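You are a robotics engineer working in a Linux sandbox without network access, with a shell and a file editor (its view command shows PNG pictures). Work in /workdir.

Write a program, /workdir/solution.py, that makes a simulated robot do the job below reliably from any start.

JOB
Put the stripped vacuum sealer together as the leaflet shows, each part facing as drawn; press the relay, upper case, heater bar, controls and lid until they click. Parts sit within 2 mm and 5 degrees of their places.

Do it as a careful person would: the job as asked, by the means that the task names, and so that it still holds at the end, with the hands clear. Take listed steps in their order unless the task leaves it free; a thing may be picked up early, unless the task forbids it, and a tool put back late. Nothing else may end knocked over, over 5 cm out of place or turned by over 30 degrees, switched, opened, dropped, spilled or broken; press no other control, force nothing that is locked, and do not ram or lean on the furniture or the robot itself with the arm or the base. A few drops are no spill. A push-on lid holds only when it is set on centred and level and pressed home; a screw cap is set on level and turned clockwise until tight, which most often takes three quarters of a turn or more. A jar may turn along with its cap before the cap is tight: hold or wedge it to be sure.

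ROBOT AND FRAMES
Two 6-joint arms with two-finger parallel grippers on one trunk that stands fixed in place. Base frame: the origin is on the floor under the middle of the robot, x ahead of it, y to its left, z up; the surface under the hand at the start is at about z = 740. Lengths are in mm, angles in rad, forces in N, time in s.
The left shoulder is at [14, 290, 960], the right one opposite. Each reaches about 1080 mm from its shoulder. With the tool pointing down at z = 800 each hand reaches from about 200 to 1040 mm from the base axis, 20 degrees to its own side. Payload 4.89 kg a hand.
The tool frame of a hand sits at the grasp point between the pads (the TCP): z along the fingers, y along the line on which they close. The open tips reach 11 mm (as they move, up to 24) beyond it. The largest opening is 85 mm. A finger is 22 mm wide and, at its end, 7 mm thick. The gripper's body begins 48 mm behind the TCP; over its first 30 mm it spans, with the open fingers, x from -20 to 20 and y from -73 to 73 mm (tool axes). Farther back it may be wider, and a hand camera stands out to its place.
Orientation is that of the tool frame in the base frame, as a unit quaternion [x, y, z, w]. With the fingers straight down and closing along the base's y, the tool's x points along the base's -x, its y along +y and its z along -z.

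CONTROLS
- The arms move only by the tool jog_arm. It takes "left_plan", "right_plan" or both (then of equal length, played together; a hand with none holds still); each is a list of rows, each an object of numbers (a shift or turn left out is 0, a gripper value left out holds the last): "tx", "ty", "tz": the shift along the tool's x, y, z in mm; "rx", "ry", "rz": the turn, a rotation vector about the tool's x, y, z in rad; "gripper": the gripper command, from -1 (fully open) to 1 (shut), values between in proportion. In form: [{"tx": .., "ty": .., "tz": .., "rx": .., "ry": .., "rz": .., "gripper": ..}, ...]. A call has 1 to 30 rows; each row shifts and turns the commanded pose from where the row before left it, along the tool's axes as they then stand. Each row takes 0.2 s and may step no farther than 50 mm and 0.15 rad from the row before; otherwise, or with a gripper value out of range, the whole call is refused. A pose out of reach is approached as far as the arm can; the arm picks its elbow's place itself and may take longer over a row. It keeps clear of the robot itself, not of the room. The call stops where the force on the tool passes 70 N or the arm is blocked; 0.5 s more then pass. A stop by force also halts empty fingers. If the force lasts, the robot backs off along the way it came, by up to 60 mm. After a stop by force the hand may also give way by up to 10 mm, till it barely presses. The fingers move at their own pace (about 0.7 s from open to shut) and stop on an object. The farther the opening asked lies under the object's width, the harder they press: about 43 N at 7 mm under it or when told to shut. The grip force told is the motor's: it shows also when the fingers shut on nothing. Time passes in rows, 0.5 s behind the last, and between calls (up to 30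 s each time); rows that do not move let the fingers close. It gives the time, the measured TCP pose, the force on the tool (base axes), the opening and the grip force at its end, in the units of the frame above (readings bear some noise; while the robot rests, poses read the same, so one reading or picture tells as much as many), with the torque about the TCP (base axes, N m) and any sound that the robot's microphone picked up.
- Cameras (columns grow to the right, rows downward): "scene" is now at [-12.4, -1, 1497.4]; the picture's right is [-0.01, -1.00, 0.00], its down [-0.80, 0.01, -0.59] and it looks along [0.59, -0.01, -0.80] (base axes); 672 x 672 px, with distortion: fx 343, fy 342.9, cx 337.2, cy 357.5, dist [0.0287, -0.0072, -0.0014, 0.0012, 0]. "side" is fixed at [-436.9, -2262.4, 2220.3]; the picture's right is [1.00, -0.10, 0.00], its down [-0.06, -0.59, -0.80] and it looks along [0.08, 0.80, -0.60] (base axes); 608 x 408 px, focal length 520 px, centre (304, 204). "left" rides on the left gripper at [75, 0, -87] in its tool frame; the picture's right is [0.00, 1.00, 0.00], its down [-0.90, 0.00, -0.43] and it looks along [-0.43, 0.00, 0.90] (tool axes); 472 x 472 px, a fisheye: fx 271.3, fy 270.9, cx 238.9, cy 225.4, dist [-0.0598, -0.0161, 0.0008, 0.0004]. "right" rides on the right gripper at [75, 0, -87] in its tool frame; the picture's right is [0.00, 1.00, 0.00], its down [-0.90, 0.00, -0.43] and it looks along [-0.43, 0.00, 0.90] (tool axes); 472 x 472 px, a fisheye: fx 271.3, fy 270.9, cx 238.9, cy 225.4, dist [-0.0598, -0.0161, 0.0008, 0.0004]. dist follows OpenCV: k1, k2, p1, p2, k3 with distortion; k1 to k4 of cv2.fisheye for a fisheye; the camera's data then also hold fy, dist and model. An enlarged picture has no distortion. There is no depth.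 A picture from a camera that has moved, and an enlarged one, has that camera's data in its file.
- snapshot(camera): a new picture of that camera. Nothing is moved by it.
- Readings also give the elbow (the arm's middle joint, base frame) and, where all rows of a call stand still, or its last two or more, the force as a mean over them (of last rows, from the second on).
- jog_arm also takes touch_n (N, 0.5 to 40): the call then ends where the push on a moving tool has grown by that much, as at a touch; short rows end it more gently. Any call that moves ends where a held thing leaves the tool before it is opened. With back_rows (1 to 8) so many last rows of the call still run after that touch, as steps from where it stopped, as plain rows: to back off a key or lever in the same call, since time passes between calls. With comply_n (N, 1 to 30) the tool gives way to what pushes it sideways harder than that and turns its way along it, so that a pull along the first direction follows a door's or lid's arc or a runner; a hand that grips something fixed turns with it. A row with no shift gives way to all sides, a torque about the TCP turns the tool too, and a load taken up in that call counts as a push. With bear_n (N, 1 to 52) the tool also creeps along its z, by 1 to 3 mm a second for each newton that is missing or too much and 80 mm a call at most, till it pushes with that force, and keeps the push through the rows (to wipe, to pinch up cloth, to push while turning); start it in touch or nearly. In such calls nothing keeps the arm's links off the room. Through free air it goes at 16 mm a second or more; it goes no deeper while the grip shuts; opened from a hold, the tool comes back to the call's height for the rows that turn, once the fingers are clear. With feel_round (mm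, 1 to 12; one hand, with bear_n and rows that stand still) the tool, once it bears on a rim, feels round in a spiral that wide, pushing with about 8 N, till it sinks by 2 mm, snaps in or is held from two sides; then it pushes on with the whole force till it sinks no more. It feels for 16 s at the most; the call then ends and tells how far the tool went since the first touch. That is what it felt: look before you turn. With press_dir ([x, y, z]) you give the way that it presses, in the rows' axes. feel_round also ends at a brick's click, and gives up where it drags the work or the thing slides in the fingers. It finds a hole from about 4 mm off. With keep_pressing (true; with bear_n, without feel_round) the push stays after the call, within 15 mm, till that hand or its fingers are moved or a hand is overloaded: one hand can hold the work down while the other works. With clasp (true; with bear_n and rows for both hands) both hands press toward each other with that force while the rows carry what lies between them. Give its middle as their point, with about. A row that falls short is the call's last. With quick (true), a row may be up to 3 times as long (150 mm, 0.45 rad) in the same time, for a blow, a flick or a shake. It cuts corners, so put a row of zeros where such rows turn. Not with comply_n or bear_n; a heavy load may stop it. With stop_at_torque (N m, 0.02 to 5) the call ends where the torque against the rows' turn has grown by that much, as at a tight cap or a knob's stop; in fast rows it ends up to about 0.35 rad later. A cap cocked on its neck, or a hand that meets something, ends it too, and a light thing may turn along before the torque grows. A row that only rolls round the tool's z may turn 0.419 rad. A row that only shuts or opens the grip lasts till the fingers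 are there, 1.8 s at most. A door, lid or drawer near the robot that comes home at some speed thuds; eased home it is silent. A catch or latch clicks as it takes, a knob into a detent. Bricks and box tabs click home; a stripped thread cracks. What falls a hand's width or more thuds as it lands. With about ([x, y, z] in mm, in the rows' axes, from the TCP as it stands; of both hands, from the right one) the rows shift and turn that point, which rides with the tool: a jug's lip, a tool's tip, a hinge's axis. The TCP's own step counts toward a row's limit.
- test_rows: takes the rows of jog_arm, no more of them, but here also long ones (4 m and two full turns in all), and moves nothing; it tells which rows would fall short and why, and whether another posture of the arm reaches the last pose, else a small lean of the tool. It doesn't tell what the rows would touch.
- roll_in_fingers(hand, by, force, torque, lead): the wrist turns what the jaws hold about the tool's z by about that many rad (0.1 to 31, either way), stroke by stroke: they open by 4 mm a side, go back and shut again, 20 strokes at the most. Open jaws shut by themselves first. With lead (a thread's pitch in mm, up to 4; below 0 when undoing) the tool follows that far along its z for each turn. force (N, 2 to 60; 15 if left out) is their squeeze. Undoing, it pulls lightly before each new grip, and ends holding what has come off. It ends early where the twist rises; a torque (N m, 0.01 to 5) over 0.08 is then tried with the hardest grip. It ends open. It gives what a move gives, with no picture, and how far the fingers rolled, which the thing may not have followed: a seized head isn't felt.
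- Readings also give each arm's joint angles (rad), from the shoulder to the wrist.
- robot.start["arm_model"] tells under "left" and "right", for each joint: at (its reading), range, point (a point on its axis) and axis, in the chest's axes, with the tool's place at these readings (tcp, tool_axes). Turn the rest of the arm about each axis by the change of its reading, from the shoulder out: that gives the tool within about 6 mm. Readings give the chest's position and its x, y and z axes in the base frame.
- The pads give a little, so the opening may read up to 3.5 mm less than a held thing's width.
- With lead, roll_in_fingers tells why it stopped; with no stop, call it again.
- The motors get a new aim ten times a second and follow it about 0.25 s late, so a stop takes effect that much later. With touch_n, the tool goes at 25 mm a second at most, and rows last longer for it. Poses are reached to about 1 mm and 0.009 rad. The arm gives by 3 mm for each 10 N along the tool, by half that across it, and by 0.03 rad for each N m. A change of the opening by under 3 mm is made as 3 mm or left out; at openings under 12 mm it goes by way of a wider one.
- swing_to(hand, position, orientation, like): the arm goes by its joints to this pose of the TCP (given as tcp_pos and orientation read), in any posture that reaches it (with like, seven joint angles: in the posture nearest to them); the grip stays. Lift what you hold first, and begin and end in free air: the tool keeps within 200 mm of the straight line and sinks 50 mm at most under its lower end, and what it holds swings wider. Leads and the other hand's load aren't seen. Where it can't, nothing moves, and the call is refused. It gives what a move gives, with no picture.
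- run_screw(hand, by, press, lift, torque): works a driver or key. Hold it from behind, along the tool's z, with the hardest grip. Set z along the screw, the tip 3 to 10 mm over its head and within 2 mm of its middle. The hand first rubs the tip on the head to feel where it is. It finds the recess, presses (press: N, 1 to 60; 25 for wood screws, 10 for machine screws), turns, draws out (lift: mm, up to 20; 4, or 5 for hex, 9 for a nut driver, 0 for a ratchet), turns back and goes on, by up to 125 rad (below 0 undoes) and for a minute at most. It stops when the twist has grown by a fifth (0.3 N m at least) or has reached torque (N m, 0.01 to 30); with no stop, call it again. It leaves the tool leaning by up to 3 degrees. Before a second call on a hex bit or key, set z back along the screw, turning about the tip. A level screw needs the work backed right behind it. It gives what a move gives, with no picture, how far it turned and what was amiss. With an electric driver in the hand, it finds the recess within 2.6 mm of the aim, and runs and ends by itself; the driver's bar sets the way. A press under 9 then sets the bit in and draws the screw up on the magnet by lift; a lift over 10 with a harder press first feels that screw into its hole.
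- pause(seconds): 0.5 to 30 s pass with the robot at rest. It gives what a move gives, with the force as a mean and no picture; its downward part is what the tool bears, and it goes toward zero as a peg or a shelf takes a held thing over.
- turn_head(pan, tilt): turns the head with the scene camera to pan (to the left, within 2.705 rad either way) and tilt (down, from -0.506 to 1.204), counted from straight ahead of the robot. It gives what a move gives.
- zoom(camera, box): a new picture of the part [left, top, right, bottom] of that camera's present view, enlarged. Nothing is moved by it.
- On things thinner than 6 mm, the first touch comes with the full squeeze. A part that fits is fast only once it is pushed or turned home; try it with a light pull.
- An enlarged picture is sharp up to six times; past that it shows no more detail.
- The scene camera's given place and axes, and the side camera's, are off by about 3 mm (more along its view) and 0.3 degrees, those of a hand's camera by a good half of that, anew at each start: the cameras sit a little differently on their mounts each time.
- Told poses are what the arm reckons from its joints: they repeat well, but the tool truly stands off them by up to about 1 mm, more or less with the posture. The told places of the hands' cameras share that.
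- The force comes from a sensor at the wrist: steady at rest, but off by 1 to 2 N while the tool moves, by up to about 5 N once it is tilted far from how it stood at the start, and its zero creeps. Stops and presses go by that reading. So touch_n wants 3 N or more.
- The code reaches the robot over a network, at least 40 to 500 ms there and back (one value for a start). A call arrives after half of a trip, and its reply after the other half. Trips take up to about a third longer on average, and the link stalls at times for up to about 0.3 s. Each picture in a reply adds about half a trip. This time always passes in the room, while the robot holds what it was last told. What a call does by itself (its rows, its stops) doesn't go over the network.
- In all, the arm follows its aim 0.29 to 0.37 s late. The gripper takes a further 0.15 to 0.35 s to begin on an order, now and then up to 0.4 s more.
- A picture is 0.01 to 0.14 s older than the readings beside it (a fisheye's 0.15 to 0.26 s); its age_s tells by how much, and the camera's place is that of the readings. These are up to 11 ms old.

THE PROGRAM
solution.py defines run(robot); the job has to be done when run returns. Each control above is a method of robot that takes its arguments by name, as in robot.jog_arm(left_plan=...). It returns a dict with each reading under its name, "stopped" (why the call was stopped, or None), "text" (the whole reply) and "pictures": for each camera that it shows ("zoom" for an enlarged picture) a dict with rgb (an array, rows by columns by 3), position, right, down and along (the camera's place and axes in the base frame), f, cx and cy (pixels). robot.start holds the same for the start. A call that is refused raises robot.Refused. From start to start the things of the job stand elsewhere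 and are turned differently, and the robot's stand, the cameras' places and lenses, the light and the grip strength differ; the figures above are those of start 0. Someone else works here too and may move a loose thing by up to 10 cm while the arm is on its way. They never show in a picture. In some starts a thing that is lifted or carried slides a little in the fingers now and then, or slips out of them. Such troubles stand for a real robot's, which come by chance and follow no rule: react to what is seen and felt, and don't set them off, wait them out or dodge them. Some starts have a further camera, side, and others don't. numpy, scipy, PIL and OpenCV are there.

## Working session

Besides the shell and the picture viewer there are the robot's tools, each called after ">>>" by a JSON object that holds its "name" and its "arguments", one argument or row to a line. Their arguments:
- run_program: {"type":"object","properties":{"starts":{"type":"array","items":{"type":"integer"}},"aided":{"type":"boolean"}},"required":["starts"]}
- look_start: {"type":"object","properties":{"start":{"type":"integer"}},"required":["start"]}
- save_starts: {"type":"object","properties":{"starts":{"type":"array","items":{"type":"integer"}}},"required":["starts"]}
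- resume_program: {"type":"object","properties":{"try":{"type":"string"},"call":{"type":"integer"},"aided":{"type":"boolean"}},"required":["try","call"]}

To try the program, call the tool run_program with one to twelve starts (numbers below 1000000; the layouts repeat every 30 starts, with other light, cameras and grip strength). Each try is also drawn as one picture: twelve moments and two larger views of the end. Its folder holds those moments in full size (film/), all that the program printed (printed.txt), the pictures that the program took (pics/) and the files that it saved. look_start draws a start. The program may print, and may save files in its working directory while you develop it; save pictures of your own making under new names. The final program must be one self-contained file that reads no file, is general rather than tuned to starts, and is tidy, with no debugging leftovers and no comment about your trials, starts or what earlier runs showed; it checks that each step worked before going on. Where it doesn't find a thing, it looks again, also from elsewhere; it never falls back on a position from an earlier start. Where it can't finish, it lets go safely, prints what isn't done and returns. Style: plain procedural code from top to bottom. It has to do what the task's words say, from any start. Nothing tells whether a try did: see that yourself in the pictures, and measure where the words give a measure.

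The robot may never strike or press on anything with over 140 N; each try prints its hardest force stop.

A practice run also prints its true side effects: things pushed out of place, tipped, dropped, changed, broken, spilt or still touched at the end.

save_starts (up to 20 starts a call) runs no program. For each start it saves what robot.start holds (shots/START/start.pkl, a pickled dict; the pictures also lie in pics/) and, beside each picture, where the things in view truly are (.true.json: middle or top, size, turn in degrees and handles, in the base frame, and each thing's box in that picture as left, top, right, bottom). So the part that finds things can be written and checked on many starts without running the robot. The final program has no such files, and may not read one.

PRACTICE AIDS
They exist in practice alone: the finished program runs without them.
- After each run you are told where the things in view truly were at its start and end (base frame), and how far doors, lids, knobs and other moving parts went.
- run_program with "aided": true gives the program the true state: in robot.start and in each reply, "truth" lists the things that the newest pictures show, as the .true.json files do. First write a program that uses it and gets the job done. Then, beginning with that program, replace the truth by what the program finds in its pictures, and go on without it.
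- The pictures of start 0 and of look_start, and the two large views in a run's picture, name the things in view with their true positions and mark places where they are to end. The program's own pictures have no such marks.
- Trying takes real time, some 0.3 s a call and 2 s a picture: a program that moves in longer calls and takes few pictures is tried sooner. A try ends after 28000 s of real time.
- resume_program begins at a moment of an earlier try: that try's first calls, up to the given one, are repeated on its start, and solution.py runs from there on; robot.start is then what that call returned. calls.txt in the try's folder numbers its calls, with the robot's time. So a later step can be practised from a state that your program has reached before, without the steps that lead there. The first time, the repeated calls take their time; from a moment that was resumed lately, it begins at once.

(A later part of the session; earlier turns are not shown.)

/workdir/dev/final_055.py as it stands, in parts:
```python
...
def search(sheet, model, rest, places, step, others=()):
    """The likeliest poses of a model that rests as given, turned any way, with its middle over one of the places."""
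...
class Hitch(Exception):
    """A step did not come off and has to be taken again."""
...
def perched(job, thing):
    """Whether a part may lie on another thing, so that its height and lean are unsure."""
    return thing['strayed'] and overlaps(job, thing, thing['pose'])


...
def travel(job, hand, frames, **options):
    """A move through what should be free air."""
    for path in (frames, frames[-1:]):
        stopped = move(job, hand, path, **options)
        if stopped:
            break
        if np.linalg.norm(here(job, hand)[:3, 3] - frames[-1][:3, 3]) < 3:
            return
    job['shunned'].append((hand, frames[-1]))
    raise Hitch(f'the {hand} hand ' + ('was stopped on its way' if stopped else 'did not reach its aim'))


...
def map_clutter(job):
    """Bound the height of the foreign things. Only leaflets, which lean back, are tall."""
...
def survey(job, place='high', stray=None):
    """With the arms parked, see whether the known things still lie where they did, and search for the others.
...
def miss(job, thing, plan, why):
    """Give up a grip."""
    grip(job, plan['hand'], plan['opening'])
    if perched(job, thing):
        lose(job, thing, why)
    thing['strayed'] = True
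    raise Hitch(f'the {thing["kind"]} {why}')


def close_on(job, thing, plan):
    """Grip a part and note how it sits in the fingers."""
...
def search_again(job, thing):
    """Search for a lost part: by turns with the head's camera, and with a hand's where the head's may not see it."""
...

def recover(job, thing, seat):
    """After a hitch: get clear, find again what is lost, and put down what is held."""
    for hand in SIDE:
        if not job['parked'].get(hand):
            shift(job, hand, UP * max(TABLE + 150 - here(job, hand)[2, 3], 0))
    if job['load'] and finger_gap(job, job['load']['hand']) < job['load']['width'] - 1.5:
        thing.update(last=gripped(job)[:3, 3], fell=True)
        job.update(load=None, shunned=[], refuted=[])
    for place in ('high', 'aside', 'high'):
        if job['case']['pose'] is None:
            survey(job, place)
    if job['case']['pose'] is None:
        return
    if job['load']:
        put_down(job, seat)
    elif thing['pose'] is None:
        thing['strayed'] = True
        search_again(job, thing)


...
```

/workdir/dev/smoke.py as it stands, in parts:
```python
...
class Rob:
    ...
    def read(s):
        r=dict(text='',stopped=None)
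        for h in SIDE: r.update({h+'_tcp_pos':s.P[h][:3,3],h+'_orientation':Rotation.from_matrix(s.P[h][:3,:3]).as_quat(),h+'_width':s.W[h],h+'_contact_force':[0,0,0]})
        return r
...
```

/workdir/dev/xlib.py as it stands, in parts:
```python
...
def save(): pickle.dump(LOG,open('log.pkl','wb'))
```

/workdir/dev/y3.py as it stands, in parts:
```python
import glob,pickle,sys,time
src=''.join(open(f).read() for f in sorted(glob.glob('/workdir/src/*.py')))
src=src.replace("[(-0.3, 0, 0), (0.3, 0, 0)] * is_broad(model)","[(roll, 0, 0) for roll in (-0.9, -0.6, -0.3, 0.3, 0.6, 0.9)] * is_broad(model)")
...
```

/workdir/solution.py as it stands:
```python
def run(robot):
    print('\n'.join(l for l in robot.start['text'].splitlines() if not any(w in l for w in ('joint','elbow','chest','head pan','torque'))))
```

>>> {"name": "resume_program", "arguments": {
  "try": "055_start88",
  "call": 596
}}

```text
start 88: the program ran to its end; ended at 1251 s after 0 calls; force stops 0; side effects: none; picture: runs/059_start88/film.png
truly, at the start (base frame, mm): lower case middle [598.0, -3.0, 754.0], turned -89.0 degrees; transformer middle [557.0, -188.0, 759.0], turned -21.0 degrees; small pump middle [897.0, -304.0, 757.0], turned -91.0 degrees; air valve middle [952.0, -258.0, 757.0], turned 161.0 degrees; air filter middle [812.0, -385.0, 750.0], turned 67.0 degrees; air pipe middle [749.0, -207.0, 748.0], turned -82.0 degrees; control board middle [821.0, -204.0, 748.0], turned -89.0 degrees; drip tray middle [880.0, 397.0, 747.0], turned 179.0 degrees; oblong gasket middle [795.0, 341.0, 746.0], turned -175.0 degrees; relay middle [444.0, -291.0, 747.0], turned -133.0 degrees; upper case middle [786.0, 20.0, 766.0], turned -88.0 degrees; heater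 bar middle [534.0, 419.0, 746.0], turned 161.0 degrees; lid catch middle [779.0, -289.0, 746.0], turned 120.0 degrees; lid catch middle [555.0, -288.0, 746.0], turned 149.0 degrees; green key top middle [706.0, -376.0, 747.0], turned -57.0 degrees; orange key top middle [508.0, -257.0, 747.0], turned -127.0 degrees
truly, at the end (base frame, mm): lower case middle [597.0, -5.0, 754.0], turned -88.0 degrees; transformer middle [633.0, 90.0, 765.0], turned -87.0 degrees; small pump middle [428.0, 223.0, 757.0], turned -90.0 degrees; air valve middle [641.0, -93.0, 763.0], turned 93.0 degrees; air filter middle [577.0, -106.0, 756.0], turned 72.0 degrees; air pipe middle [388.0, 186.0, 748.0], turned -50.0 degrees; control board middle [576.0, 47.0, 759.0], turned -96.0 degrees; drip tray middle [880.0, 396.0, 747.0], turned 179.0 degrees; oblong gasket middle [795.0, 341.0, 746.0], turned -175.0 degrees; relay middle [574.0, -54.0, 756.0], turned -88.0 degrees; upper case middle [597.0, -5.0, 787.0], turned -87.0 degrees; heater bar middle [542.0, -8.0, 786.0], turned 93.0 degrees; lid catch middle [779.0, -289.0, 746.0], turned 120.0 degrees; lid catch middle [555.0, -288.0, 746.0], turned 149.0 degrees; green key top middle [706.0, -376.0, 747.0], turned -57.0 degrees; orange key top middle [508.0, -257.0, 747.0], turned -127.0 degrees
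t: 1250.6
left_tcp_pos: [417.9, 659.5, 1027.6]
left_orientation: [0.0, 1.0, 0.001, -0.002]
left_contact_force: [-0.9, 0.1, -0.3]
left_mean force: [-0.72, 0.14, -0.25]
left_width: 70.0
left_gripper_force: 0.1
right_tcp_pos: [470.8, 209.9, 872.2]
right_orientation: [-0.071, 0.997, -0.013, 0.034]
right_contact_force: [0.3, -0.7, 1.5]
right_mean force: [0.23, -0.85, 1.75]
right_width: 34.0
right_gripper_force: 0.0
```

```bash
cd /workdir && cp dev/final_055.py solution.py && md5sum solution.py && cat dev/build.sh dev/hook.py | head -90
```

```text
69dd008d25a97985c4f13227429d4a66  solution.py
#!/bin/bash
cd /workdir; cat src/*.py > solution.py
if [ "$1" != final ]; then cat dev/hook.py >> solution.py; [ -n "$1" ] && echo "$1" >> solution.py; fi
python3 -m pyflakes solution.py 2>/dev/null | head; python3 -m py_compile solution.py


# ======== dev instrumentation
import warnings as _w; _w.simplefilter('ignore')
import pickle as _pk, time as _tm, traceback as _tb, sys as _sys
np.set_printoptions(precision=2, suppress=True, linewidth=250)
_L = open('log.txt', 'w', buffering=1); _V = []; _J = {}; _T0 = _tm.time()
def _log(*a): print(*a, file=_L)
def _p(F):
    if F is None: return None
    return '[%.1f %.1f %.1f | %.1f %.1f %.1f]' % (*F[:3, 3], *np.degrees(Rotation.from_matrix(F[:3, :3]).as_euler('xyz')))
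def _wrap(name, after=None, before=None):
    f = globals()[name]
    def g(*a, **k):
        if before: before(*a, **k)
        r = f(*a, **k)
        if after: after(r, *a, **k)
        return r
    globals()[name] = g
_N = [0]
class _Rob:
    def __init__(s, r): s._r = r; s.start = r.start; s.Refused = r.Refused
    def __getattr__(s, n):
        def g(*a, **k):
            _N[0] += 1
            r = getattr(s._r, n)(*a, **k)
            if r.get('truth'): _J['truth'] = r['truth']
            return r
        return g
def _ajog(r, job, hand, rows, **o):
    R = job['read']; F = here(job, hand); y, t = yaw_and_tilt(F)
    txt = [l for l in R['text'].split('\n') if not l.startswith(('left_', 'right_', 't:', 'chest', 'head', 'truth')) and l.strip() and 'joints allow' not in l]
    txt = ['TOUCH' + l[14:18] if 'changed by as much' in l else l for l in txt]
    _log('   #%d t%.0f %s n%d %s -> %s y%.1f t%.1f F%s w%.1f/%.0f %s' % (_N[0], R['t'], hand[0], len(rows), o or '', F[:3, 3].round(1), np.degrees(y), np.degrees(t), R[hand + '_contact_force'], R[hand + '_width'], R[hand + '_gripper_force'], ' | '.join(txt)[:600]))
_wrap('jog', _ajog)
def _who():
    f = _sys._getframe(3)
    return f.f_back.f_code.co_name if f.f_code.co_name in ('study', 'glance') else f.f_code.co_name
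def _aview(v, *a, **k):
    v['id'] = len(_V); v['fits'] = []
    _V.append(dict(id=v['id'], tag=_who() + ':' + _J.get('kind', ''), jpg=cv2.imencode('.png' if v['rgb'].shape[0] < 500 else '.jpg', v['rgb'])[1], frame=v['frame'], f=v['f'], centre=v['centre'], fits=v['fits'], truth=_J.get('truth'), call=_N[0], done=len(_J['job']['done'])))
    if len(a) > 1 and a[1] in SIDE: _V[-1].update(tool=here(a[0], a[1]), width=finger_gap(a[0], a[1]), hand=a[1])
_wrap('look', _aview); _wrap('head_view', _aview)
def _afit(r, views, model, frame, *a):
    nm = ([k for k, m in MODELS.items() if m is model] + ['built' if 'symmetry' in model else 'gasket' if model['size'][0] > 199 else 'hand'])[0]
    f = _sys._getframe(2)
    while f.f_code.co_name in ('<genexpr>', 'g'): f = f.f_back
    who = f.f_code.co_name
    for v in views: v['fits'].append((nm, frame, r[0], r[1], who))
    _log('     best v%d %s %s m%.2f d%s' % (views[0]['id'], who, nm, r[1], _p(pose(carry(r[0], model['middle']) - carry(frame, model['middle']), (r[0] @ inverse(frame))[:3, :3]))))
_wrap('refine', _afit)
def _asight(r, view, sheet, model, *a, **k):
    if _sys._getframe(2).f_code.co_name not in ('survey', 'stray_sightings'): _log('     sightings v%d' % view['id'], ['%.2f' % x for x, _ in r])
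_wrap('sightings', _asight)
_wrap('stray_sightings', lambda r, job, view, sheet, thing, *a: _log('     sightings v%d' % view['id'], ['%.2f' % x for x, _ in r[:6]], r and _p(r[0][1]), [(t['centre'], t['yaw'], t['tilt']) for t in _J.get('truth', []) if thing['kind'] in t['name']]))
def _asurvey(r, job, *a):
    _log(' survey', a[:1], '; '.join('%s %s' % (t['kind'], None if t['pose'] is None else '%s' % middle_of(job, t)[:2].round()) for t in [job['case'], *job['loose']]))
    _V[-1].update(things=[(t['kind'], t['pose']) for t in placed_things(job)], clutter=job['clutter'])
_wrap('survey', _asurvey)
_wrap('build', None, lambda job: _J.update(job=job))
_wrap('calibrate', lambda r, job, hand: _log(' calibrate', hand, r, _p(job['mount'][hand]), job['cast'][hand]))
_wrap('locate', lambda r, job, hand, thing, *a: _log('  located', thing['kind'], _p(thing['pose']), middle_of(job, thing)))
_wrap('best_plan', lambda r, *a: _log('  plan', *{k: (round(float(v), 1) if isinstance(v, float) else v) for k, v in r.items() if k != 'hold'}.values()))
_wrap('take', lambda r, job, *a: _log('  held', _p(job['load']['held']), 'vs plan', _p(job['load']['held'] @ r['hold'])))
_wrap('put_down', lambda r, job, seat, *a: _log('  put down'))
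_wrap('still_to_go', lambda r, job, seat: _sys._getframe(2).f_code.co_name in ('insert', 'sink') and _J.get('stg') != _N[0] and (_J.update(stg=_N[0]) or _log('      to go %.1f' % r, 'off', (inverse(job['case']['pose']) @ gripped(job))[:2, 3] - seat['place'][:2])))
_wrap('triangulate', lambda r, job, hand, thing, first, sheet, frames: (_V[-1].update(expected=frames[0], found=[(0, r)], first=first['id'], case=job['case']['pose']), _log('  triangulated', _p(r), carry(r, MODELS[thing['kind']]['middle']))))
_wrap('all_in_place', lambda r, job: _log('  HITCH? all in place', r))
_wrap('make_room', lambda r, job, thing, *a: _log('  no push'))
_wrap('believe', lambda r, job, thing, *a: _log('  believe', _p(thing['pose'])))
_wrap('borne', lambda r, *a: _log('     borne %.1f' % r))
_wrap('press', lambda r, *a: _log('  proud %.1f' % r))
_wrap('corner_cuts', lambda r, *a: r > 0 and _J.get('cut') != round(r, 2) and (_J.update(cut=round(r, 2)) or _log('     cuts %.2f' % r)))
def _bpart(job, seat):
    _J['kind'] = seat['kind']; _log('== %s (call %d, %.0f s real)' % (seat['kind'], _N[0], _tm.time() - _T0))
    _J.setdefault('states', {})[_N[0]] = _pk.dumps({k: v for k, v in job.items() if k not in ('robot', 'read', 'built')})
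_wrap('fit_part', None, _bpart)
_hinit = Hitch.__init__
Hitch.__init__ = lambda s, m: (_log(' HITCH', m), _hinit(s, m))[1]
_run = run
def run(robot):
    try:
        _run(_Rob(robot))
    except Exception:
        _log(_tb.format_exc()); print(_tb.format_exc()[-400:])
    _log('end %.0f s real, %d calls, %d views' % (_tm.time() - _T0, _N[0], len(_V)))
```

```bash
cd /workdir && python3 - <<'E'
from PIL import Image
import glob
d='runs/055_start88/pics/'
M=Image.new('RGB',(1600,800))
for i,n in enumerate(range(657,665)):
    im=Image.open(d+f'{n}_zoom.png').convert('RGB').resize((400,400),Image.LANCZOS); M.paste(im,(i%4*400,i//4*400))
M.save('pics/m.png')
E
ls runs/055_start88 runs/055_start88/film runs/059_start88; sed -n 590,612p runs/055_start88/calls.txt | tr '\n' ';'
```

```text
runs/055_start88:
calls.txt
film
film.png
pics
printed.txt
solution.py

runs/055_start88/film:
00_0s.png
01_64s.png
02_109s.png
03_177s.png
04_252s.png
05_357s.png
06_499s.png
07_689s.png
08_899s.png
09_1110s.png
10_1298s.png
11_1442s.png

runs/059_start88:
calls.txt
film
film.png
printed.txt
solution.py
590 1230.4 s jog_arm;591 1232.2 s jog_arm;592 1232.6 s zoom;593 1233.2 s test_rows;594 1237.0 s jog_arm;595 1237.4 s zoom;596 1239.2 s jog_arm;597 1240.5 s jog_arm;598 1240.8 s test_rows;599 1244.4 s jog_arm;600 1244.8 s test_rows;601 1249.7 s jog_arm;602 1251.2 s jog_arm;603 1251.6 s zoom;604 1252.2 s zoom;605 1252.8 s zoom;606 1253.3 s zoom;607 1253.9 s zoom;608 1254.5 s zoom;609 1255.1 s zoom;610 1255.6 s zoom;611 1274.5 s test_rows;612 1278.2 s jog_arm;
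```

View /workdir/pics/m.png

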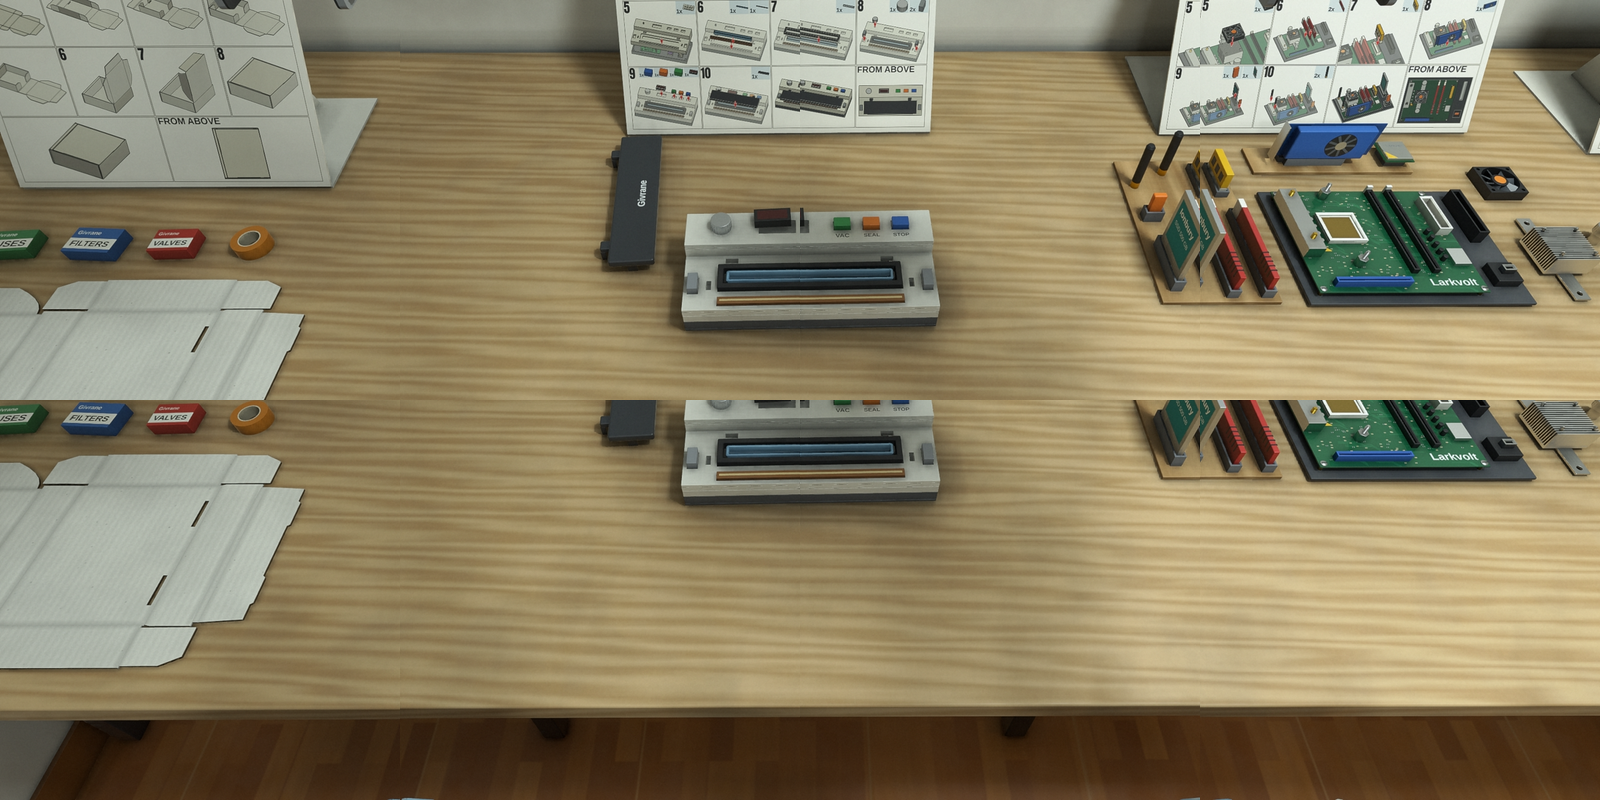

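View /workdir/runs/055_start88/film.png

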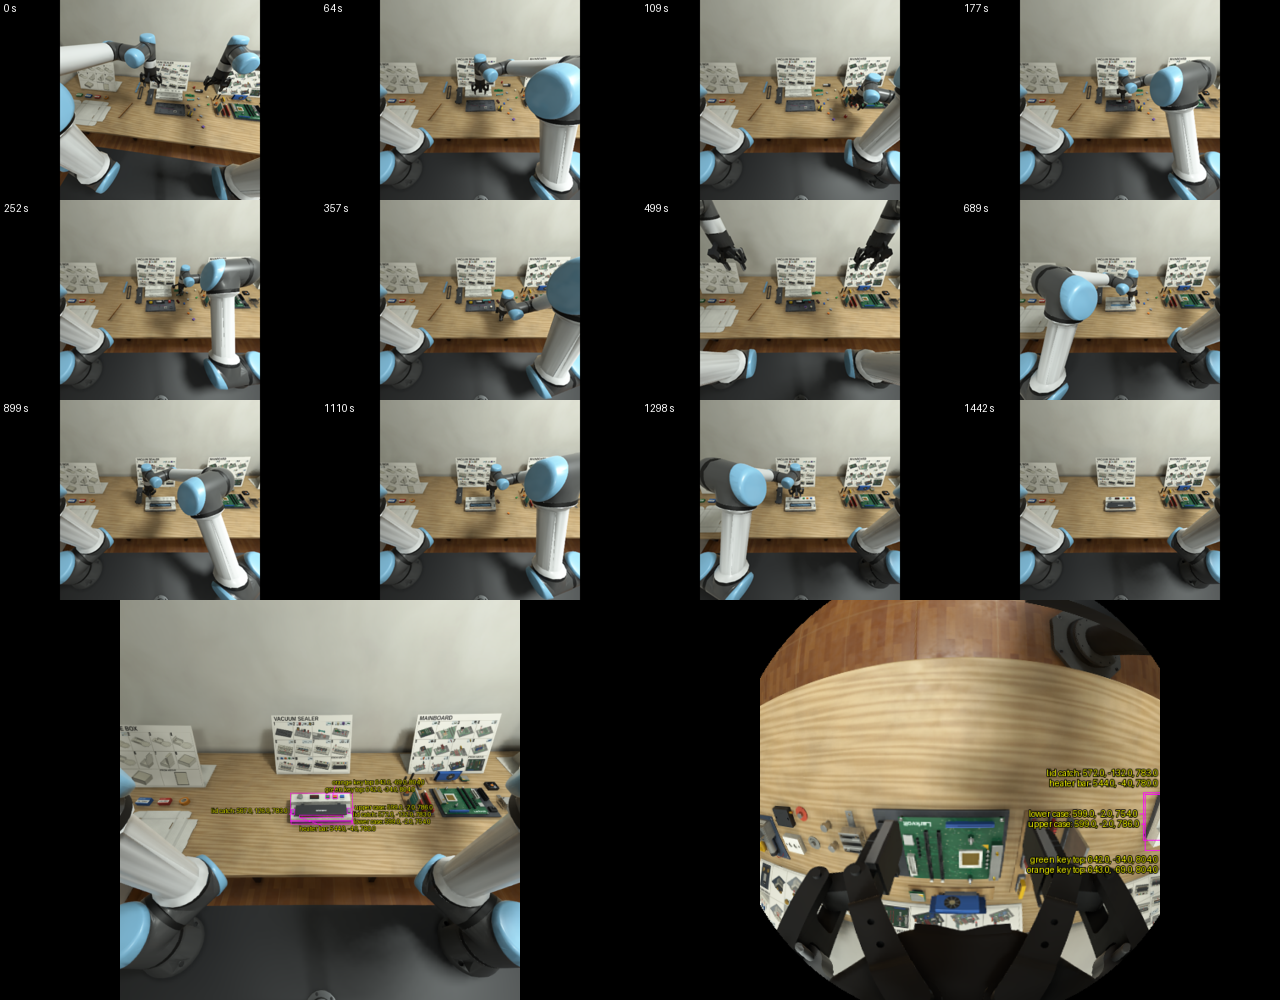

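```bash
cd /workdir && cp -r src src_055 && cat src/*.py | md5sum && cat dev/ed.py && grep -n "^def travel\|^def recover" src/*.py && python3 - <<'E'
import glob
def sub(a,b):
    hits=[f for f in sorted(glob.glob('/workdir/src/*.py')) if a in open(f).read()]
    assert len(hits)==1 and open(hits[0]).read().count(a)==1,(a,hits)
    t=open(hits[0]).read(); open(hits[0],'w').write(t.replace(a,b))
sub("""    job['shunned'].append((hand, frames[-1]))
    raise Hitch(f'the {hand} hand ' + (""","""    job['shunned'].append((hand, frames[-1]))
    job['bumped'] = bool(stopped)
    raise Hitch(f'the {hand} hand ' + (""")
sub('''def recover(job, thing, seat):
    """After a hitch: get clear, find again what is lost, and put down what is held."""
''','''def look_round(job, thing):
    """Something was in the way to a part: see anew where the other things lie."""
    frame = thing['pose']
    survey(job)
    thing['pose'] = frame
    map_clutter(job)


def recover(job, thing, seat):
    """After a hitch: get clear, find again what is lost or was in the way, and put down what is held."""
    bumped = job.pop('bumped', False)
''')
sub("""        thing['strayed'] = True
        search_again(job, thing)
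""","""        thing['strayed'] = True
        search_again(job, thing)
    elif bumped and not perched(job, thing):
        look_round(job, thing)
""")
E
dev/build.sh; diff <(cat src/*.py) dev/final_055.py; grep -n "^def perched" -A8 solution.py
```

```text
69dd008d25a97985c4f13227429d4a66  -
def sub(f,a,b,n=1):
    f='/workdir/'+f;s=open(f).read()
    assert s.count(a)==n,(f,a,s.count(a))
    open(f,'w').write(s.replace(a,b))
def between(f,a,b,new):
    f='/workdir/'+f;s=open(f).read();i=s.index(a);j=s.index(b,i) if b else len(s)
    open(f,'w').write(s[:i]+new+s[j:])
A,B,C,D,T,F,G,H='src/a_geom.py','src/b_parts.py','src/c_find.py','src/d_hand.py','src/e_table.py','src/f_pick.py','src/g_seat.py','dev/hook.py'
src/e_table.py:136:def travel(job, hand, frames, **options):
src/g_seat.py:230:def recover(job, thing, seat):
1070d1069
<     job['bumped'] = bool(stopped)
1908,1915d1906
< def look_round(job, thing):
<     """Something was in the way to a part: see anew where the other things lie."""
<     frame = thing['pose']
<     survey(job)
<     thing['pose'] = frame
<     map_clutter(job)
< 
< 
1917,1918c1908
<     """After a hitch: get clear, find again what is lost or was in the way, and put down what is held."""
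<     bumped = job.pop('bumped', False)
---
>     """After a hitch: get clear, find again what is lost, and put down what is held."""
1935,1936d1924
<     elif bumped and not perched(job, thing):
<         look_round(job, thing)
1010:def perched(job, thing):
1011-    """Whether a part may lie on another thing, so that its height and lean are unsure."""
1012-    return thing['strayed'] and overlaps(job, thing, thing['pose'])
1013-
1014-
1015-def stray_sightings(job, view, sheet, thing, places, step, others=()):
1016-    """Search for a part that may lie on any of its sides, also leaning on other things or on top of them."""
1017-    model, eye = MODELS[thing['kind']], view['frame'][:3, 3]
1018-    places = likely_places(sheet, model, places)
```

>>> {"name": "run_program", "arguments": {
  "starts": [83,87]
}}

```text
start 83: the program ran to its end; ended at 1017 s after 577 calls; force stops 0; side effects: none; picture: runs/060_start83/film.png
truly, at the start (base frame, mm): lower case middle [428.0, 33.0, 754.0], turned -74.0 degrees; transformer middle [493.0, -194.0, 759.0], turned 12.0 degrees; small pump middle [670.0, -360.0, 757.0], turned -166.0 degrees; air valve middle [646.0, -260.0, 757.0], turned -156.0 degrees; air filter middle [407.0, -174.0, 750.0], turned -85.0 degrees; air pipe middle [622.0, -141.0, 748.0], turned 158.0 degrees; control board middle [727.0, -170.0, 748.0], turned -63.0 degrees; drip tray middle [547.0, 391.0, 747.0], turned 7.0 degrees; oblong gasket middle [608.0, 335.0, 746.0], turned 0.0 degrees; relay middle [564.0, -201.0, 747.0], turned 152.0 degrees; upper case middle [699.0, 48.0, 766.0], turned -92.0 degrees; heater bar middle [599.0, 537.0, 746.0], turned -98.0 degrees; lid catch middle [877.0, -243.0, 746.0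], turned 144.0 degrees; lid catch middle [511.0, -253.0, 746.0], turned 138.0 degrees; green key top middle [765.0, -281.0, 747.0], turned 177.0 degrees; orange key top middle [441.0, -385.0, 747.0], turned -13.0 degrees
truly, at the end (base frame, mm): lower case middle [428.0, 34.0, 754.0], turned -74.0 degrees; transformer middle [441.0, 134.0, 765.0], turned 106.0 degrees; small pump middle [467.0, 45.0, 763.0], turned -74.0 degrees; air valve middle [492.0, -41.0, 763.0], turned -74.0 degrees; air filter middle [433.0, -69.0, 756.0], turned -86.0 degrees; air pipe middle [484.0, -12.0, 781.0], turned 106.0 degrees; control board middle [390.0, 77.0, 759.0], turned -74.0 degrees; drip tray middle [408.0, 29.0, 781.0], turned -74.0 degrees; oblong gasket middle [408.0, 29.0, 784.0], turned -74.0 degrees; relay middle [418.0, -19.0, 756.0], turned 106.0 degrees; upper case middle [428.0, 34.0, 786.0], turned -74.0 degrees; heater bar middle [375.0, 19.0, 780.0], turned -74.0 degrees; lid catch middle [435.0, -98.0, 783.0], turned 106.0 degrees; lid catch middle [364.0, 150.0, 783.0], turned 106.0 degrees; green key top middle [478.0, 15.0, 804.0], turned 107.0 degrees; orange key top middle [487.0, -19.0, 804.0], turned -74.0 degrees
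The sealer is put together.

start 87: the program ran to its end; ended at 1257 s after 688 calls; force stops 0; side effects: none; picture: runs/060_start87/film.png
truly, at the start (base frame, mm): lower case middle [489.0, -39.0, 754.0], turned -148.0 degrees; transformer middle [676.0, -275.0, 759.0], turned -58.0 degrees; small pump middle [765.0, -257.0, 757.0], turned 141.0 degrees; air valve middle [539.0, -332.0, 757.0], turned -147.0 degrees; air filter middle [591.0, -254.0, 750.0], turned -81.0 degrees; air pipe middle [637.0, -368.0, 748.0], turned -27.0 degrees; control board middle [829.0, -354.0, 748.0], turned 169.0 degrees; drip tray middle [539.0, 339.0, 747.0], turned 22.0 degrees; oblong gasket middle [578.0, 244.0, 746.0], turned -6.0 degrees; relay middle [513.0, -256.0, 747.0], turned 18.0 degrees; upper case middle [743.0, -65.0, 766.0], turned -90.0 degrees; heater bar middle [754.0, 413.0, 746.0], turned 43.0 degrees; lid catch middle [461.0, -215.0, 746.0], turned -112.0 degrees; lid catch middle [423.0, -389.0, 746.0], turned 55.0 degrees; green key top middle [606.0, -296.0, 747.0], turned -128.0 degrees; orange key top middle [530.0, -390.0, 747.0], turned -23.0 degrees
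truly, at the end (base frame, mm): lower case middle [488.0, -38.0, 754.0], turned -149.0 degrees; transformer middle [588.0, -23.0, 765.0], turned 32.0 degrees; small pump middle [509.0, -71.0, 763.0], turned -149.0 degrees; air valve middle [432.0, -118.0, 763.0], turned -149.0 degrees; air filter middle [390.0, -68.0, 756.0], turned -82.0 degrees; air pipe middle [458.0, -102.0, 781.0], turned 32.0 degrees; control board middle [520.0, 11.0, 759.0], turned -149.0 degrees; drip tray middle [477.0, -20.0, 781.0], turned 31.0 degrees; oblong gasket middle [477.0, -20.0, 784.0], turned 31.0 degrees; relay middle [434.0, -41.0, 756.0], turned -148.0 degrees; upper case middle [488.0, -38.0, 786.0], turned -149.0 degrees; heater bar middle [459.0, 9.0, 780.0], turned 31.0 degrees; lid catch middle [583.0, 55.0, 783.0], turned -149.0 degrees; lid catch middle [362.0, -79.0, 783.0], turned -148.0 degrees; green key top middle [482.0, -90.0, 804.0], turned -149.0 degrees; orange key top middle [452.0, -108.0, 804.0], turned 31.0 degrees
the filter was not between the fingers; trying again
the filter is not where it was seen; trying again
the right hand was stopped on its way; trying again
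The sealer is put together.
```

```bash
cd /workdir && md5sum solution.py dev/final_055.py && grep -n "HITCH" -B6 runs/060_start87/log.txt | cut -c1-230 | head -50; python3 - <<'E'
import re
for s in (83,87):
    part=None; rows=[]
    for l in open(f'/workdir/runs/060_start{s}/log.txt'):
        if l.startswith('=='): part=l.split('(')[0]
        m=re.search(r'F\[([^\]]*)\]',l)
        if m:
            f=[float(x) for x in m.group(1).split()]
            rows.append((sum(x*x for x in f)**.5,part,l.strip()[:170]))
    for r in sorted(rows,reverse=True)[:5]: print(s,'%.0f'%r[0],r[1],r[2])
E
```

```text
d1c77f47ecd3335cb377cf73a67d6733  solution.py
69dd008d25a97985c4f13227429d4a66  dev/final_055.py
148-  located filter [591.2 -254.5 740.0 | -0.0 0.0 19.7] [ 591.22 -254.48  750.  ]
149-  plan 0.9 right 18 32 seat
150-   #125 t221 r n6  -> [ 591.4 -253.8  813.7] y19.6 t0.2 F[-0.3, -0.2, 0.9] w31.6/0 
151-   #126 t225 r n13 {'touch_n': 8} -> [ 591.6 -254.7  772.7] y19.6 t0.2 F[0.0, 0.2, 0.6] w31.6/0 
152-   #127 t226 r n1  -> [ 591.7 -254.7  772.7] y19.6 t0.2 F[0.1, 0.4, 0.5] w7.2/0 
153-   #128 t228 r n1  -> [ 591.6 -254.7  772.7] y19.6 t0.2 F[0.0, 0.2, 0.4] w32.5/0 
154: HITCH the filter was not between the fingers
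155-   #129 t229 r n3  -> [ 591.7 -254.7  889.3] y19.5 t0.1 F[0.0, 0.0, 0.1] w32.5/0 
156-  plan 6.9 right 18 32 seat
157-   #131 t233 r n9  -> [ 667.4 -271.   819.8] y-10.3 t0.2 F[-0.2, 0.6, -0.1] w70.4/0 
158-     sightings v30 ['0.12', '0.11', '0.11', '0.09', '0.09', '0.08'] [574.4 -294.4 749.0 | 90.0 -0.0 -88.2] []
159: HITCH the filter is not where it was seen
--
295-     sightings v56 ['0.45', '0.36', '0.34', '0.22', '0.20', '0.18']
296-     best v57 locate built m0.63 d[0.0 0.1 -0.0 | 0.0 0.0 0.0]
297-     best v57 locate built m0.63 d[0.6 -1.0 -0.0 | 0.0 0.0 -1.2]
298-     best v57 locate built m0.63 d[0.8 -0.9 -0.0 | 0.0 0.0 1.6]
299-  located lower case [490.0 -38.8 740.0 | -0.0 -0.0 -148.5] [489.98 -38.77 765.  ]
300-     best v57 refit_case built m0.64 d[0.0 0.0 -0.0 | -0.0 0.0 0.0]
301:  HITCH? all in place True
--
723-   #574 t1030 r n23  -> [ 586.  -456.1  810.2] y-133.5 t-0.2 F[-0.2, 0.3, 0.4] w58.9/0 
724-   #575 t1033 r n13 {'touch_n': 8} -> [ 587.1 -455.2  769.9] y-133.5 t-0.2 F[0.0, 0.5, -0.3] w58.9/0 
725-   #576 t1035 r n1  -> [ 587.1 -455.2  770. ] y-133.5 t-0.2 F[-0.1, 0.4, 0.0] w44.0/27 
726-     best v147 close_on display m0.48 d[0.2 0.2 -0.0 | 0.0 -0.0 0.1]
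727-  held [-0.1 -0.1 30.0 | -179.8 0.0 89.9] vs plan [-0.2 -0.1 0.1 | -0.0 0.2 -0.1]
728-   #579 t1038 r n15  -> [ 547.1 -147.9  858. ] y-75.6 t-0.4 F[-0.1, 0.0, 0.0] w33.5/0 stopped in row 11 (right hand): the held thing left the tool; the commanded pose is now the measured one
729: HITCH the right hand was stopped on its way
--
814-== lid (call 652, 714 s real)
815-   #654 t1191 r n17  -> [490.1 -37.7 948.4] y-59.6 t0.3 F[0.0, 0.2, -0.7] w70.8/0 
816-     sightings v163 ['0.53', '0.23', '0.22', '0.19']
817-     best v164 locate built m0.77 d[-0.1 0.1 0.0 | 0.0 -0.0 -0.0]
818-  located lower case [488.6 -38.1 740.0 | 0.0 0.0 -148.7] [488.62 -38.07 778.  ]
819-     best v164 refit_case built m0.76 d[0.0 0.0 0.0 | 0.0 -0.0 0.0]
820:  HITCH? all in place TrueTraceback (most recent call last):
  File "<stdin>", line 8, in <module>
ValueError: could not convert string to float: '0.5,'
```

```bash
cd /workdir && awk '{printf "%s:%s ", $1,substr($4,1,1)} END{print ""}' runs/055_start87/calls.txt | cut -c1-50; python3 - <<'E'
import re
A=[l.split() for l in open('/workdir/runs/055_start87/calls.txt')]
t=[0]+[float(a[1]) for a in A]
s=''.join({'jog_arm':'j','test_rows':'t','zoom':'z','pause':'p'}.get(a[3],'x') for a in A)
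for m in re.finditer(r'j{5,}',s):
    print(m.start()+1,'t=%.0f'%t[m.start()],[round(t[i+1]-t[i],1) for i in range(m.start(),m.end())])
E
grep -n "^==" runs/060_start87/log.txt | tr '\n' ' '
```

```text
1:t 2:t 3:j 4:s 5:z 6:z 7:t 8:j 9:s 10:z 11:z 12:s
42 t=78 [1.4, 1.0, 4.1, 2.0, 1.0, 1.1, 1.5, 1.4, 4.1, 1.0]
66 t=120 [1.5, 4.1, 1.5, 1.0, 1.1, 1.6, 1.5, 4.1, 1.0]
89 t=161 [1.4, 4.3, 1.4, 1.1, 1.1, 1.7, 1.4, 4.0, 1.1]
112 t=199 [1.6, 4.4, 1.5, 1.0, 1.1, 1.5, 1.5, 4.0, 1.0]
135 t=238 [1.3, 3.8, 1.5, 1.1, 1.0, 1.7, 1.4, 4.0, 1.1]
154 t=271 [6.8, 1.3, 3.1, 4.4, 1.6, 1.3]
175 t=314 [1.4, 4.0, 4.2, 1.4, 1.1]
194 t=350 [1.6, 1.1, 4.1, 1.5, 1.0, 1.1, 1.6, 1.7, 4.0, 1.1]
222 t=400 [3.3, 4.2, 4.2, 1.5, 1.1]
247 t=444 [1.8, 6.9, 4.0, 2.2, 1.4, 1.1, 1.3, 1.4, 1.5, 4.0, 1.0, 1.7, 1.1, 1.4, 4.1, 1.0]
280 t=506 [1.7, 4.2, 3.8, 1.9, 1.0, 1.1, 1.5, 1.4, 6.4, 1.1]
307 t=552 [1.9, 6.9, 4.1, 2.1, 1.5, 1.1, 1.4, 1.7, 1.4, 4.3, 1.1, 1.6, 1.1, 1.4, 4.2, 1.0]
336 t=617 [3.7, 3.3, 4.0, 1.7, 1.3]
356 t=650 [1.4, 1.1, 4.5, 5.4, 1.2, 1.1, 1.1, 1.7, 1.4, 6.9, 1.1]
377 t=691 [2.5, 3.0, 4.2, 1.4, 1.3]
392 t=720 [4.7, 1.4, 3.2, 4.2, 1.5, 1.3]
413 t=756 [1.4, 4.4, 4.9, 2.1, 1.1]
428 t=785 [2.5, 3.1, 4.1, 1.5, 1.3]
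443 t=814 [5.9, 3.0, 4.3, 1.4, 1.3]
463 t=852 [1.4, 4.1, 4.2, 1.4, 1.1]
503 t=910 [1.6, 1.0, 3.7, 2.0, 1.1]
545 t=980 [1.6, 3.6, 4.5, 1.5, 1.1]
570 t=1025 [2.5, 4.1, 6.1, 1.8, 1.0]
8:== valve (call 20, 102 s real) 48:== pump (call 50, 130 s real) 81:== transformer (call 73, 147 s real) 112:== pipe (call 96, 163 s real) 143:== filter (call 119, 180 s real) 201:== relay (call 174, 229 s real) 261:== board (call 217, 271 s real) 293:== upper case (call 241, 295 s real) 330:== tray (call 269, 356 s real) 371:== heater (call 304, 389 s real) 406:== gasket (call 331, 418 s real) 446:== knob (call 364, 451 s real) 501:== catch (call 409, 499 s real) 567:== catch (call 459, 541 s real) 634:== blue key (call 508, 582 s real) 660:== orange key (call 527, 595 s real) 690:== green key (call 549, 610 s real) 716:== display (call 568, 625 s real) 814:== lid (call 652, 714 s real) 
```

```bash
cd /workdir && sed -n '280,290p;356,367p' runs/055_start87/calls.txt | tr '\n' ';'; cat > solution.py <<'E'
def run(robot):
    print('\n'.join(l for l in robot.start['text'].splitlines() if not any(w in l for w in ('joint','elbow','chest','head pan','torque','orientation'))))
E
```

```text
280 507.7 s jog_arm;281 511.9 s jog_arm;282 515.7 s jog_arm;283 517.6 s jog_arm;284 518.6 s jog_arm;285 519.7 s jog_arm;286 521.2 s jog_arm;287 522.6 s jog_arm;288 529.0 s jog_arm;289 530.1 s jog_arm;290 530.3 s test_rows;356 651.0 s jog_arm;357 652.1 s jog_arm;358 656.6 s jog_arm;359 662.0 s jog_arm;360 663.2 s jog_arm;361 664.3 s jog_arm;362 665.4 s jog_arm;363 667.1 s jog_arm;364 668.5 s jog_arm;365 675.4 s jog_arm;366 676.5 s jog_arm;367 676.8 s test_rows;
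```

>>> {"name": "resume_program", "arguments": {
  "try": "055_start87",
  "call": 288
}}

```text
start 87: the program ran to its end; ended at 529 s after 0 calls; force stops 1, the hardest at 70 N; side effects: mini heater is still touched; picture: runs/061_start87/film.png
truly, at the start (base frame, mm): lower case middle [489.0, -39.0, 754.0], turned -148.0 degrees; transformer middle [676.0, -275.0, 759.0], turned -58.0 degrees; small pump middle [765.0, -257.0, 757.0], turned 141.0 degrees; air valve middle [539.0, -332.0, 757.0], turned -147.0 degrees; air filter middle [591.0, -254.0, 750.0], turned -81.0 degrees; air pipe middle [637.0, -368.0, 748.0], turned -27.0 degrees; control board middle [829.0, -354.0, 748.0], turned 169.0 degrees; drip tray middle [539.0, 339.0, 747.0], turned 22.0 degrees; oblong gasket middle [578.0, 244.0, 746.0], turned -6.0 degrees; relay middle [513.0, -256.0, 747.0], turned 18.0 degrees; upper case middle [743.0, -65.0, 766.0], turned -90.0 degrees; heater bar middle [754.0, 413.0, 746.0], turned 43.0 degrees; lid catch middle [461.0, -215.0, 746.0], turned -112.0 degrees; lid catch middle [423.0, -389.0, 746.0], turned 55.0 degrees; green key top middle [606.0, -296.0, 747.0], turned -128.0 degrees; orange key top middle [530.0, -390.0, 747.0], turned -23.0 degrees
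truly, at the end (base frame, mm): lower case middle [489.0, -39.0, 754.0], turned -148.0 degrees; transformer middle [589.0, -24.0, 765.0], turned 32.0 degrees; small pump middle [510.0, -72.0, 763.0], turned -148.0 degrees; air valve middle [434.0, -120.0, 763.0], turned -148.0 degrees; air filter middle [391.0, -70.0, 756.0], turned -81.0 degrees; air pipe middle [459.0, -104.0, 781.0], turned 32.0 degrees; control board middle [520.0, 10.0, 759.0], turned -148.0 degrees; drip tray middle [478.0, -22.0, 781.0], turned 32.0 degrees; oblong gasket middle [578.0, 244.0, 746.0], turned -6.0 degrees; relay middle [435.0, -43.0, 756.0], turned -148.0 degrees; upper case middle [489.0, -39.0, 786.0], turned -148.0 degrees; heater bar middle [460.0, 8.0, 780.0], turned 32.0 degrees; lid catch middle [461.0, -215.0, 746.0], turned -112.0 degrees; lid catch middle [423.0, -389.0, 746.0], turned 55.0 degrees; green key top middle [606.0, -296.0, 747.0], turned -128.0 degrees; orange key top middle [530.0, -390.0, 747.0], turned -23.0 degrees
t: 529.0
left_tcp_pos: [460.1, 8.1, 810.2]
left_contact_force: [-0.3, 0.8, 2.1]
left_width: 0.0
left_gripper_force: 18.6
right_tcp_pos: [420.1, -659.7, 1030.1]
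right_contact_force: [-0.5, 0.4, -0.5]
right_width: 70.8
right_gripper_force: 0.0
heard: snap
stops so far: 1, the hardest at 70 N
stopped in row 28 (left hand): the force on the tool changed by as much as was asked; the commanded pose now lies on the row's line, as far along as the tool got
```

>>> {"name": "resume_program", "arguments": {
  "try": "055_start87",
  "call": 365
}}

```text
start 87: the program ran to its end; ended at 676 s after 0 calls; force stops 0; side effects: mini dial is still touched; picture: runs/062_start87/film.png
truly, at the start (base frame, mm): lower case middle [489.0, -39.0, 754.0], turned -148.0 degrees; transformer middle [676.0, -275.0, 759.0], turned -58.0 degrees; small pump middle [765.0, -257.0, 757.0], turned 141.0 degrees; air valve middle [539.0, -332.0, 757.0], turned -147.0 degrees; air filter middle [591.0, -254.0, 750.0], turned -81.0 degrees; air pipe middle [637.0, -368.0, 748.0], turned -27.0 degrees; control board middle [829.0, -354.0, 748.0], turned 169.0 degrees; drip tray middle [539.0, 339.0, 747.0], turned 22.0 degrees; oblong gasket middle [578.0, 244.0, 746.0], turned -6.0 degrees; relay middle [513.0, -256.0, 747.0], turned 18.0 degrees; upper case middle [743.0, -65.0, 766.0], turned -90.0 degrees; heater bar middle [754.0, 413.0, 746.0], turned 43.0 degrees; lid catch middle [461.0, -215.0, 746.0], turned -112.0 degrees; lid catch middle [423.0, -389.0, 746.0], turned 55.0 degrees; green key top middle [606.0, -296.0, 747.0], turned -128.0 degrees; orange key top middle [530.0, -390.0, 747.0], turned -23.0 degrees
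truly, at the end (base frame, mm): lower case middle [489.0, -39.0, 754.0], turned -148.0 degrees; drip tray middle [478.0, -21.0, 781.0], turned 32.0 degrees; oblong gasket middle [478.0, -21.0, 784.0], turned 32.0 degrees; upper case middle [489.0, -39.0, 786.0], turned -148.0 degrees; heater bar middle [460.0, 8.0, 780.0], turned 32.0 degrees; lid catch middle [461.0, -215.0, 746.0], turned -112.0 degrees; lid catch middle [423.0, -389.0, 746.0], turned 55.0 degrees; green key top middle [606.0, -296.0, 747.0], turned -128.0 degrees; orange key top middle [530.0, -390.0, 747.0], turned -23.0 degrees; blue key top middle [408.0, -229.0, 747.0], turned -134.0 degrees; timer knob middle [594.0, -23.0, 810.0], turned 74.0 degrees; dark lid middle [670.0, 155.0, 752.0], turned -5.0 degrees; white box middle [420.0, 658.0, 741.0], turned 0.0 degrees; white box back wall middle [420.0, 764.0, 741.0], turned to -0.0 degrees (shut 90.0, open 0.0); white box front wall middle [420.0, 553.0, 741.0], turned to -0.0 degrees (shut 90.0, open 0.0); white box right side middle [535.0, 659.0, 741.0], turned to 0.0 degrees (shut 90.0, open 0.0)
truly, parts that move: white box inner wall turns from 90 (shut) to 0 (open) degrees: 0 at the start, 0 to 0 on the way, 0 at the end; white box right front ear turns from 90 (shut) to 0 (open) degrees: -0 at the start, -0 to -0 on the way, -0 at the end; white box back wall turns from 90 (shut) to 0 (open) degrees: -0 at the start, -0 to -0 on the way, -0 at the end; white box front wall turns from 90 (shut) to 0 (open) degrees: -0 at the start, -0 to -0 on the way, -0 at the end; white box right side turns from 90 (shut) to 0 (open) degrees: 0 at the start, 0 to 0 on the way, 0 at the end
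t: 675.7
left_tcp_pos: [419.6, 660.0, 1030.3]
left_contact_force: [-0.2, 1.6, -0.3]
left_width: 70.0
left_gripper_force: 0.2
right_tcp_pos: [594.4, -23.0, 840.9]
right_contact_force: [-2.6, -0.3, 3.7]
right_width: 0.0
right_gripper_force: 18.9
stops so far: 1, the hardest at 70 N
stopped in row 30 (right hand): the force on the tool changed by as much as was asked; the commanded pose now lies on the row's line, as far along as the tool got
```

```bash
cd /workdir && dev/build.sh final; md5sum solution.py; python3 - <<'E'
import re
for s in (83,87):
    part=None; rows=[]
    for l in open(f'/workdir/runs/060_start{s}/log.txt'):
        if l.startswith('=='): part=l.split('(')[0]
        m=re.search(r'F\[([^\]]*)\]',l)
        if m:
            f=[float(x) for x in m.group(1).split(',')]
            rows.append((sum(x*x for x in f)**.5,part,l.strip()[:190]))
    for r in sorted(rows,reverse=True)[:5]: print(s,'%.0f'%r[0],r[1],r[2])
E
```

```text
2708f1a2bd8af815418eaa0d1f55b130  solution.py
Traceback (most recent call last):
  File "<stdin>", line 10, in <module>
TypeError: '<' not supported between instances of 'NoneType' and 'str'
```

```bash
cd /workdir && dev/build.sh && cat >> solution.py <<'E'
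_mv = move; _seen = set()
def move(job, hand, frames, opening=None, pace=45, settle=False, **o):
    k = _J.get('kind')
    if o.get('touch_n') == 8 and pace == 4 and not job['load'] and k in ('pump', 'relay', 'upper case', 'gasket', 'catch', 'display', 'lid') and k not in _seen and job['grips']:
        _seen.add(k); return 'fake touch'
    return _mv(job, hand, frames, opening, pace, settle, **o)
E
python3 -m py_compile solution.py && echo ok
```

```text
ok
```

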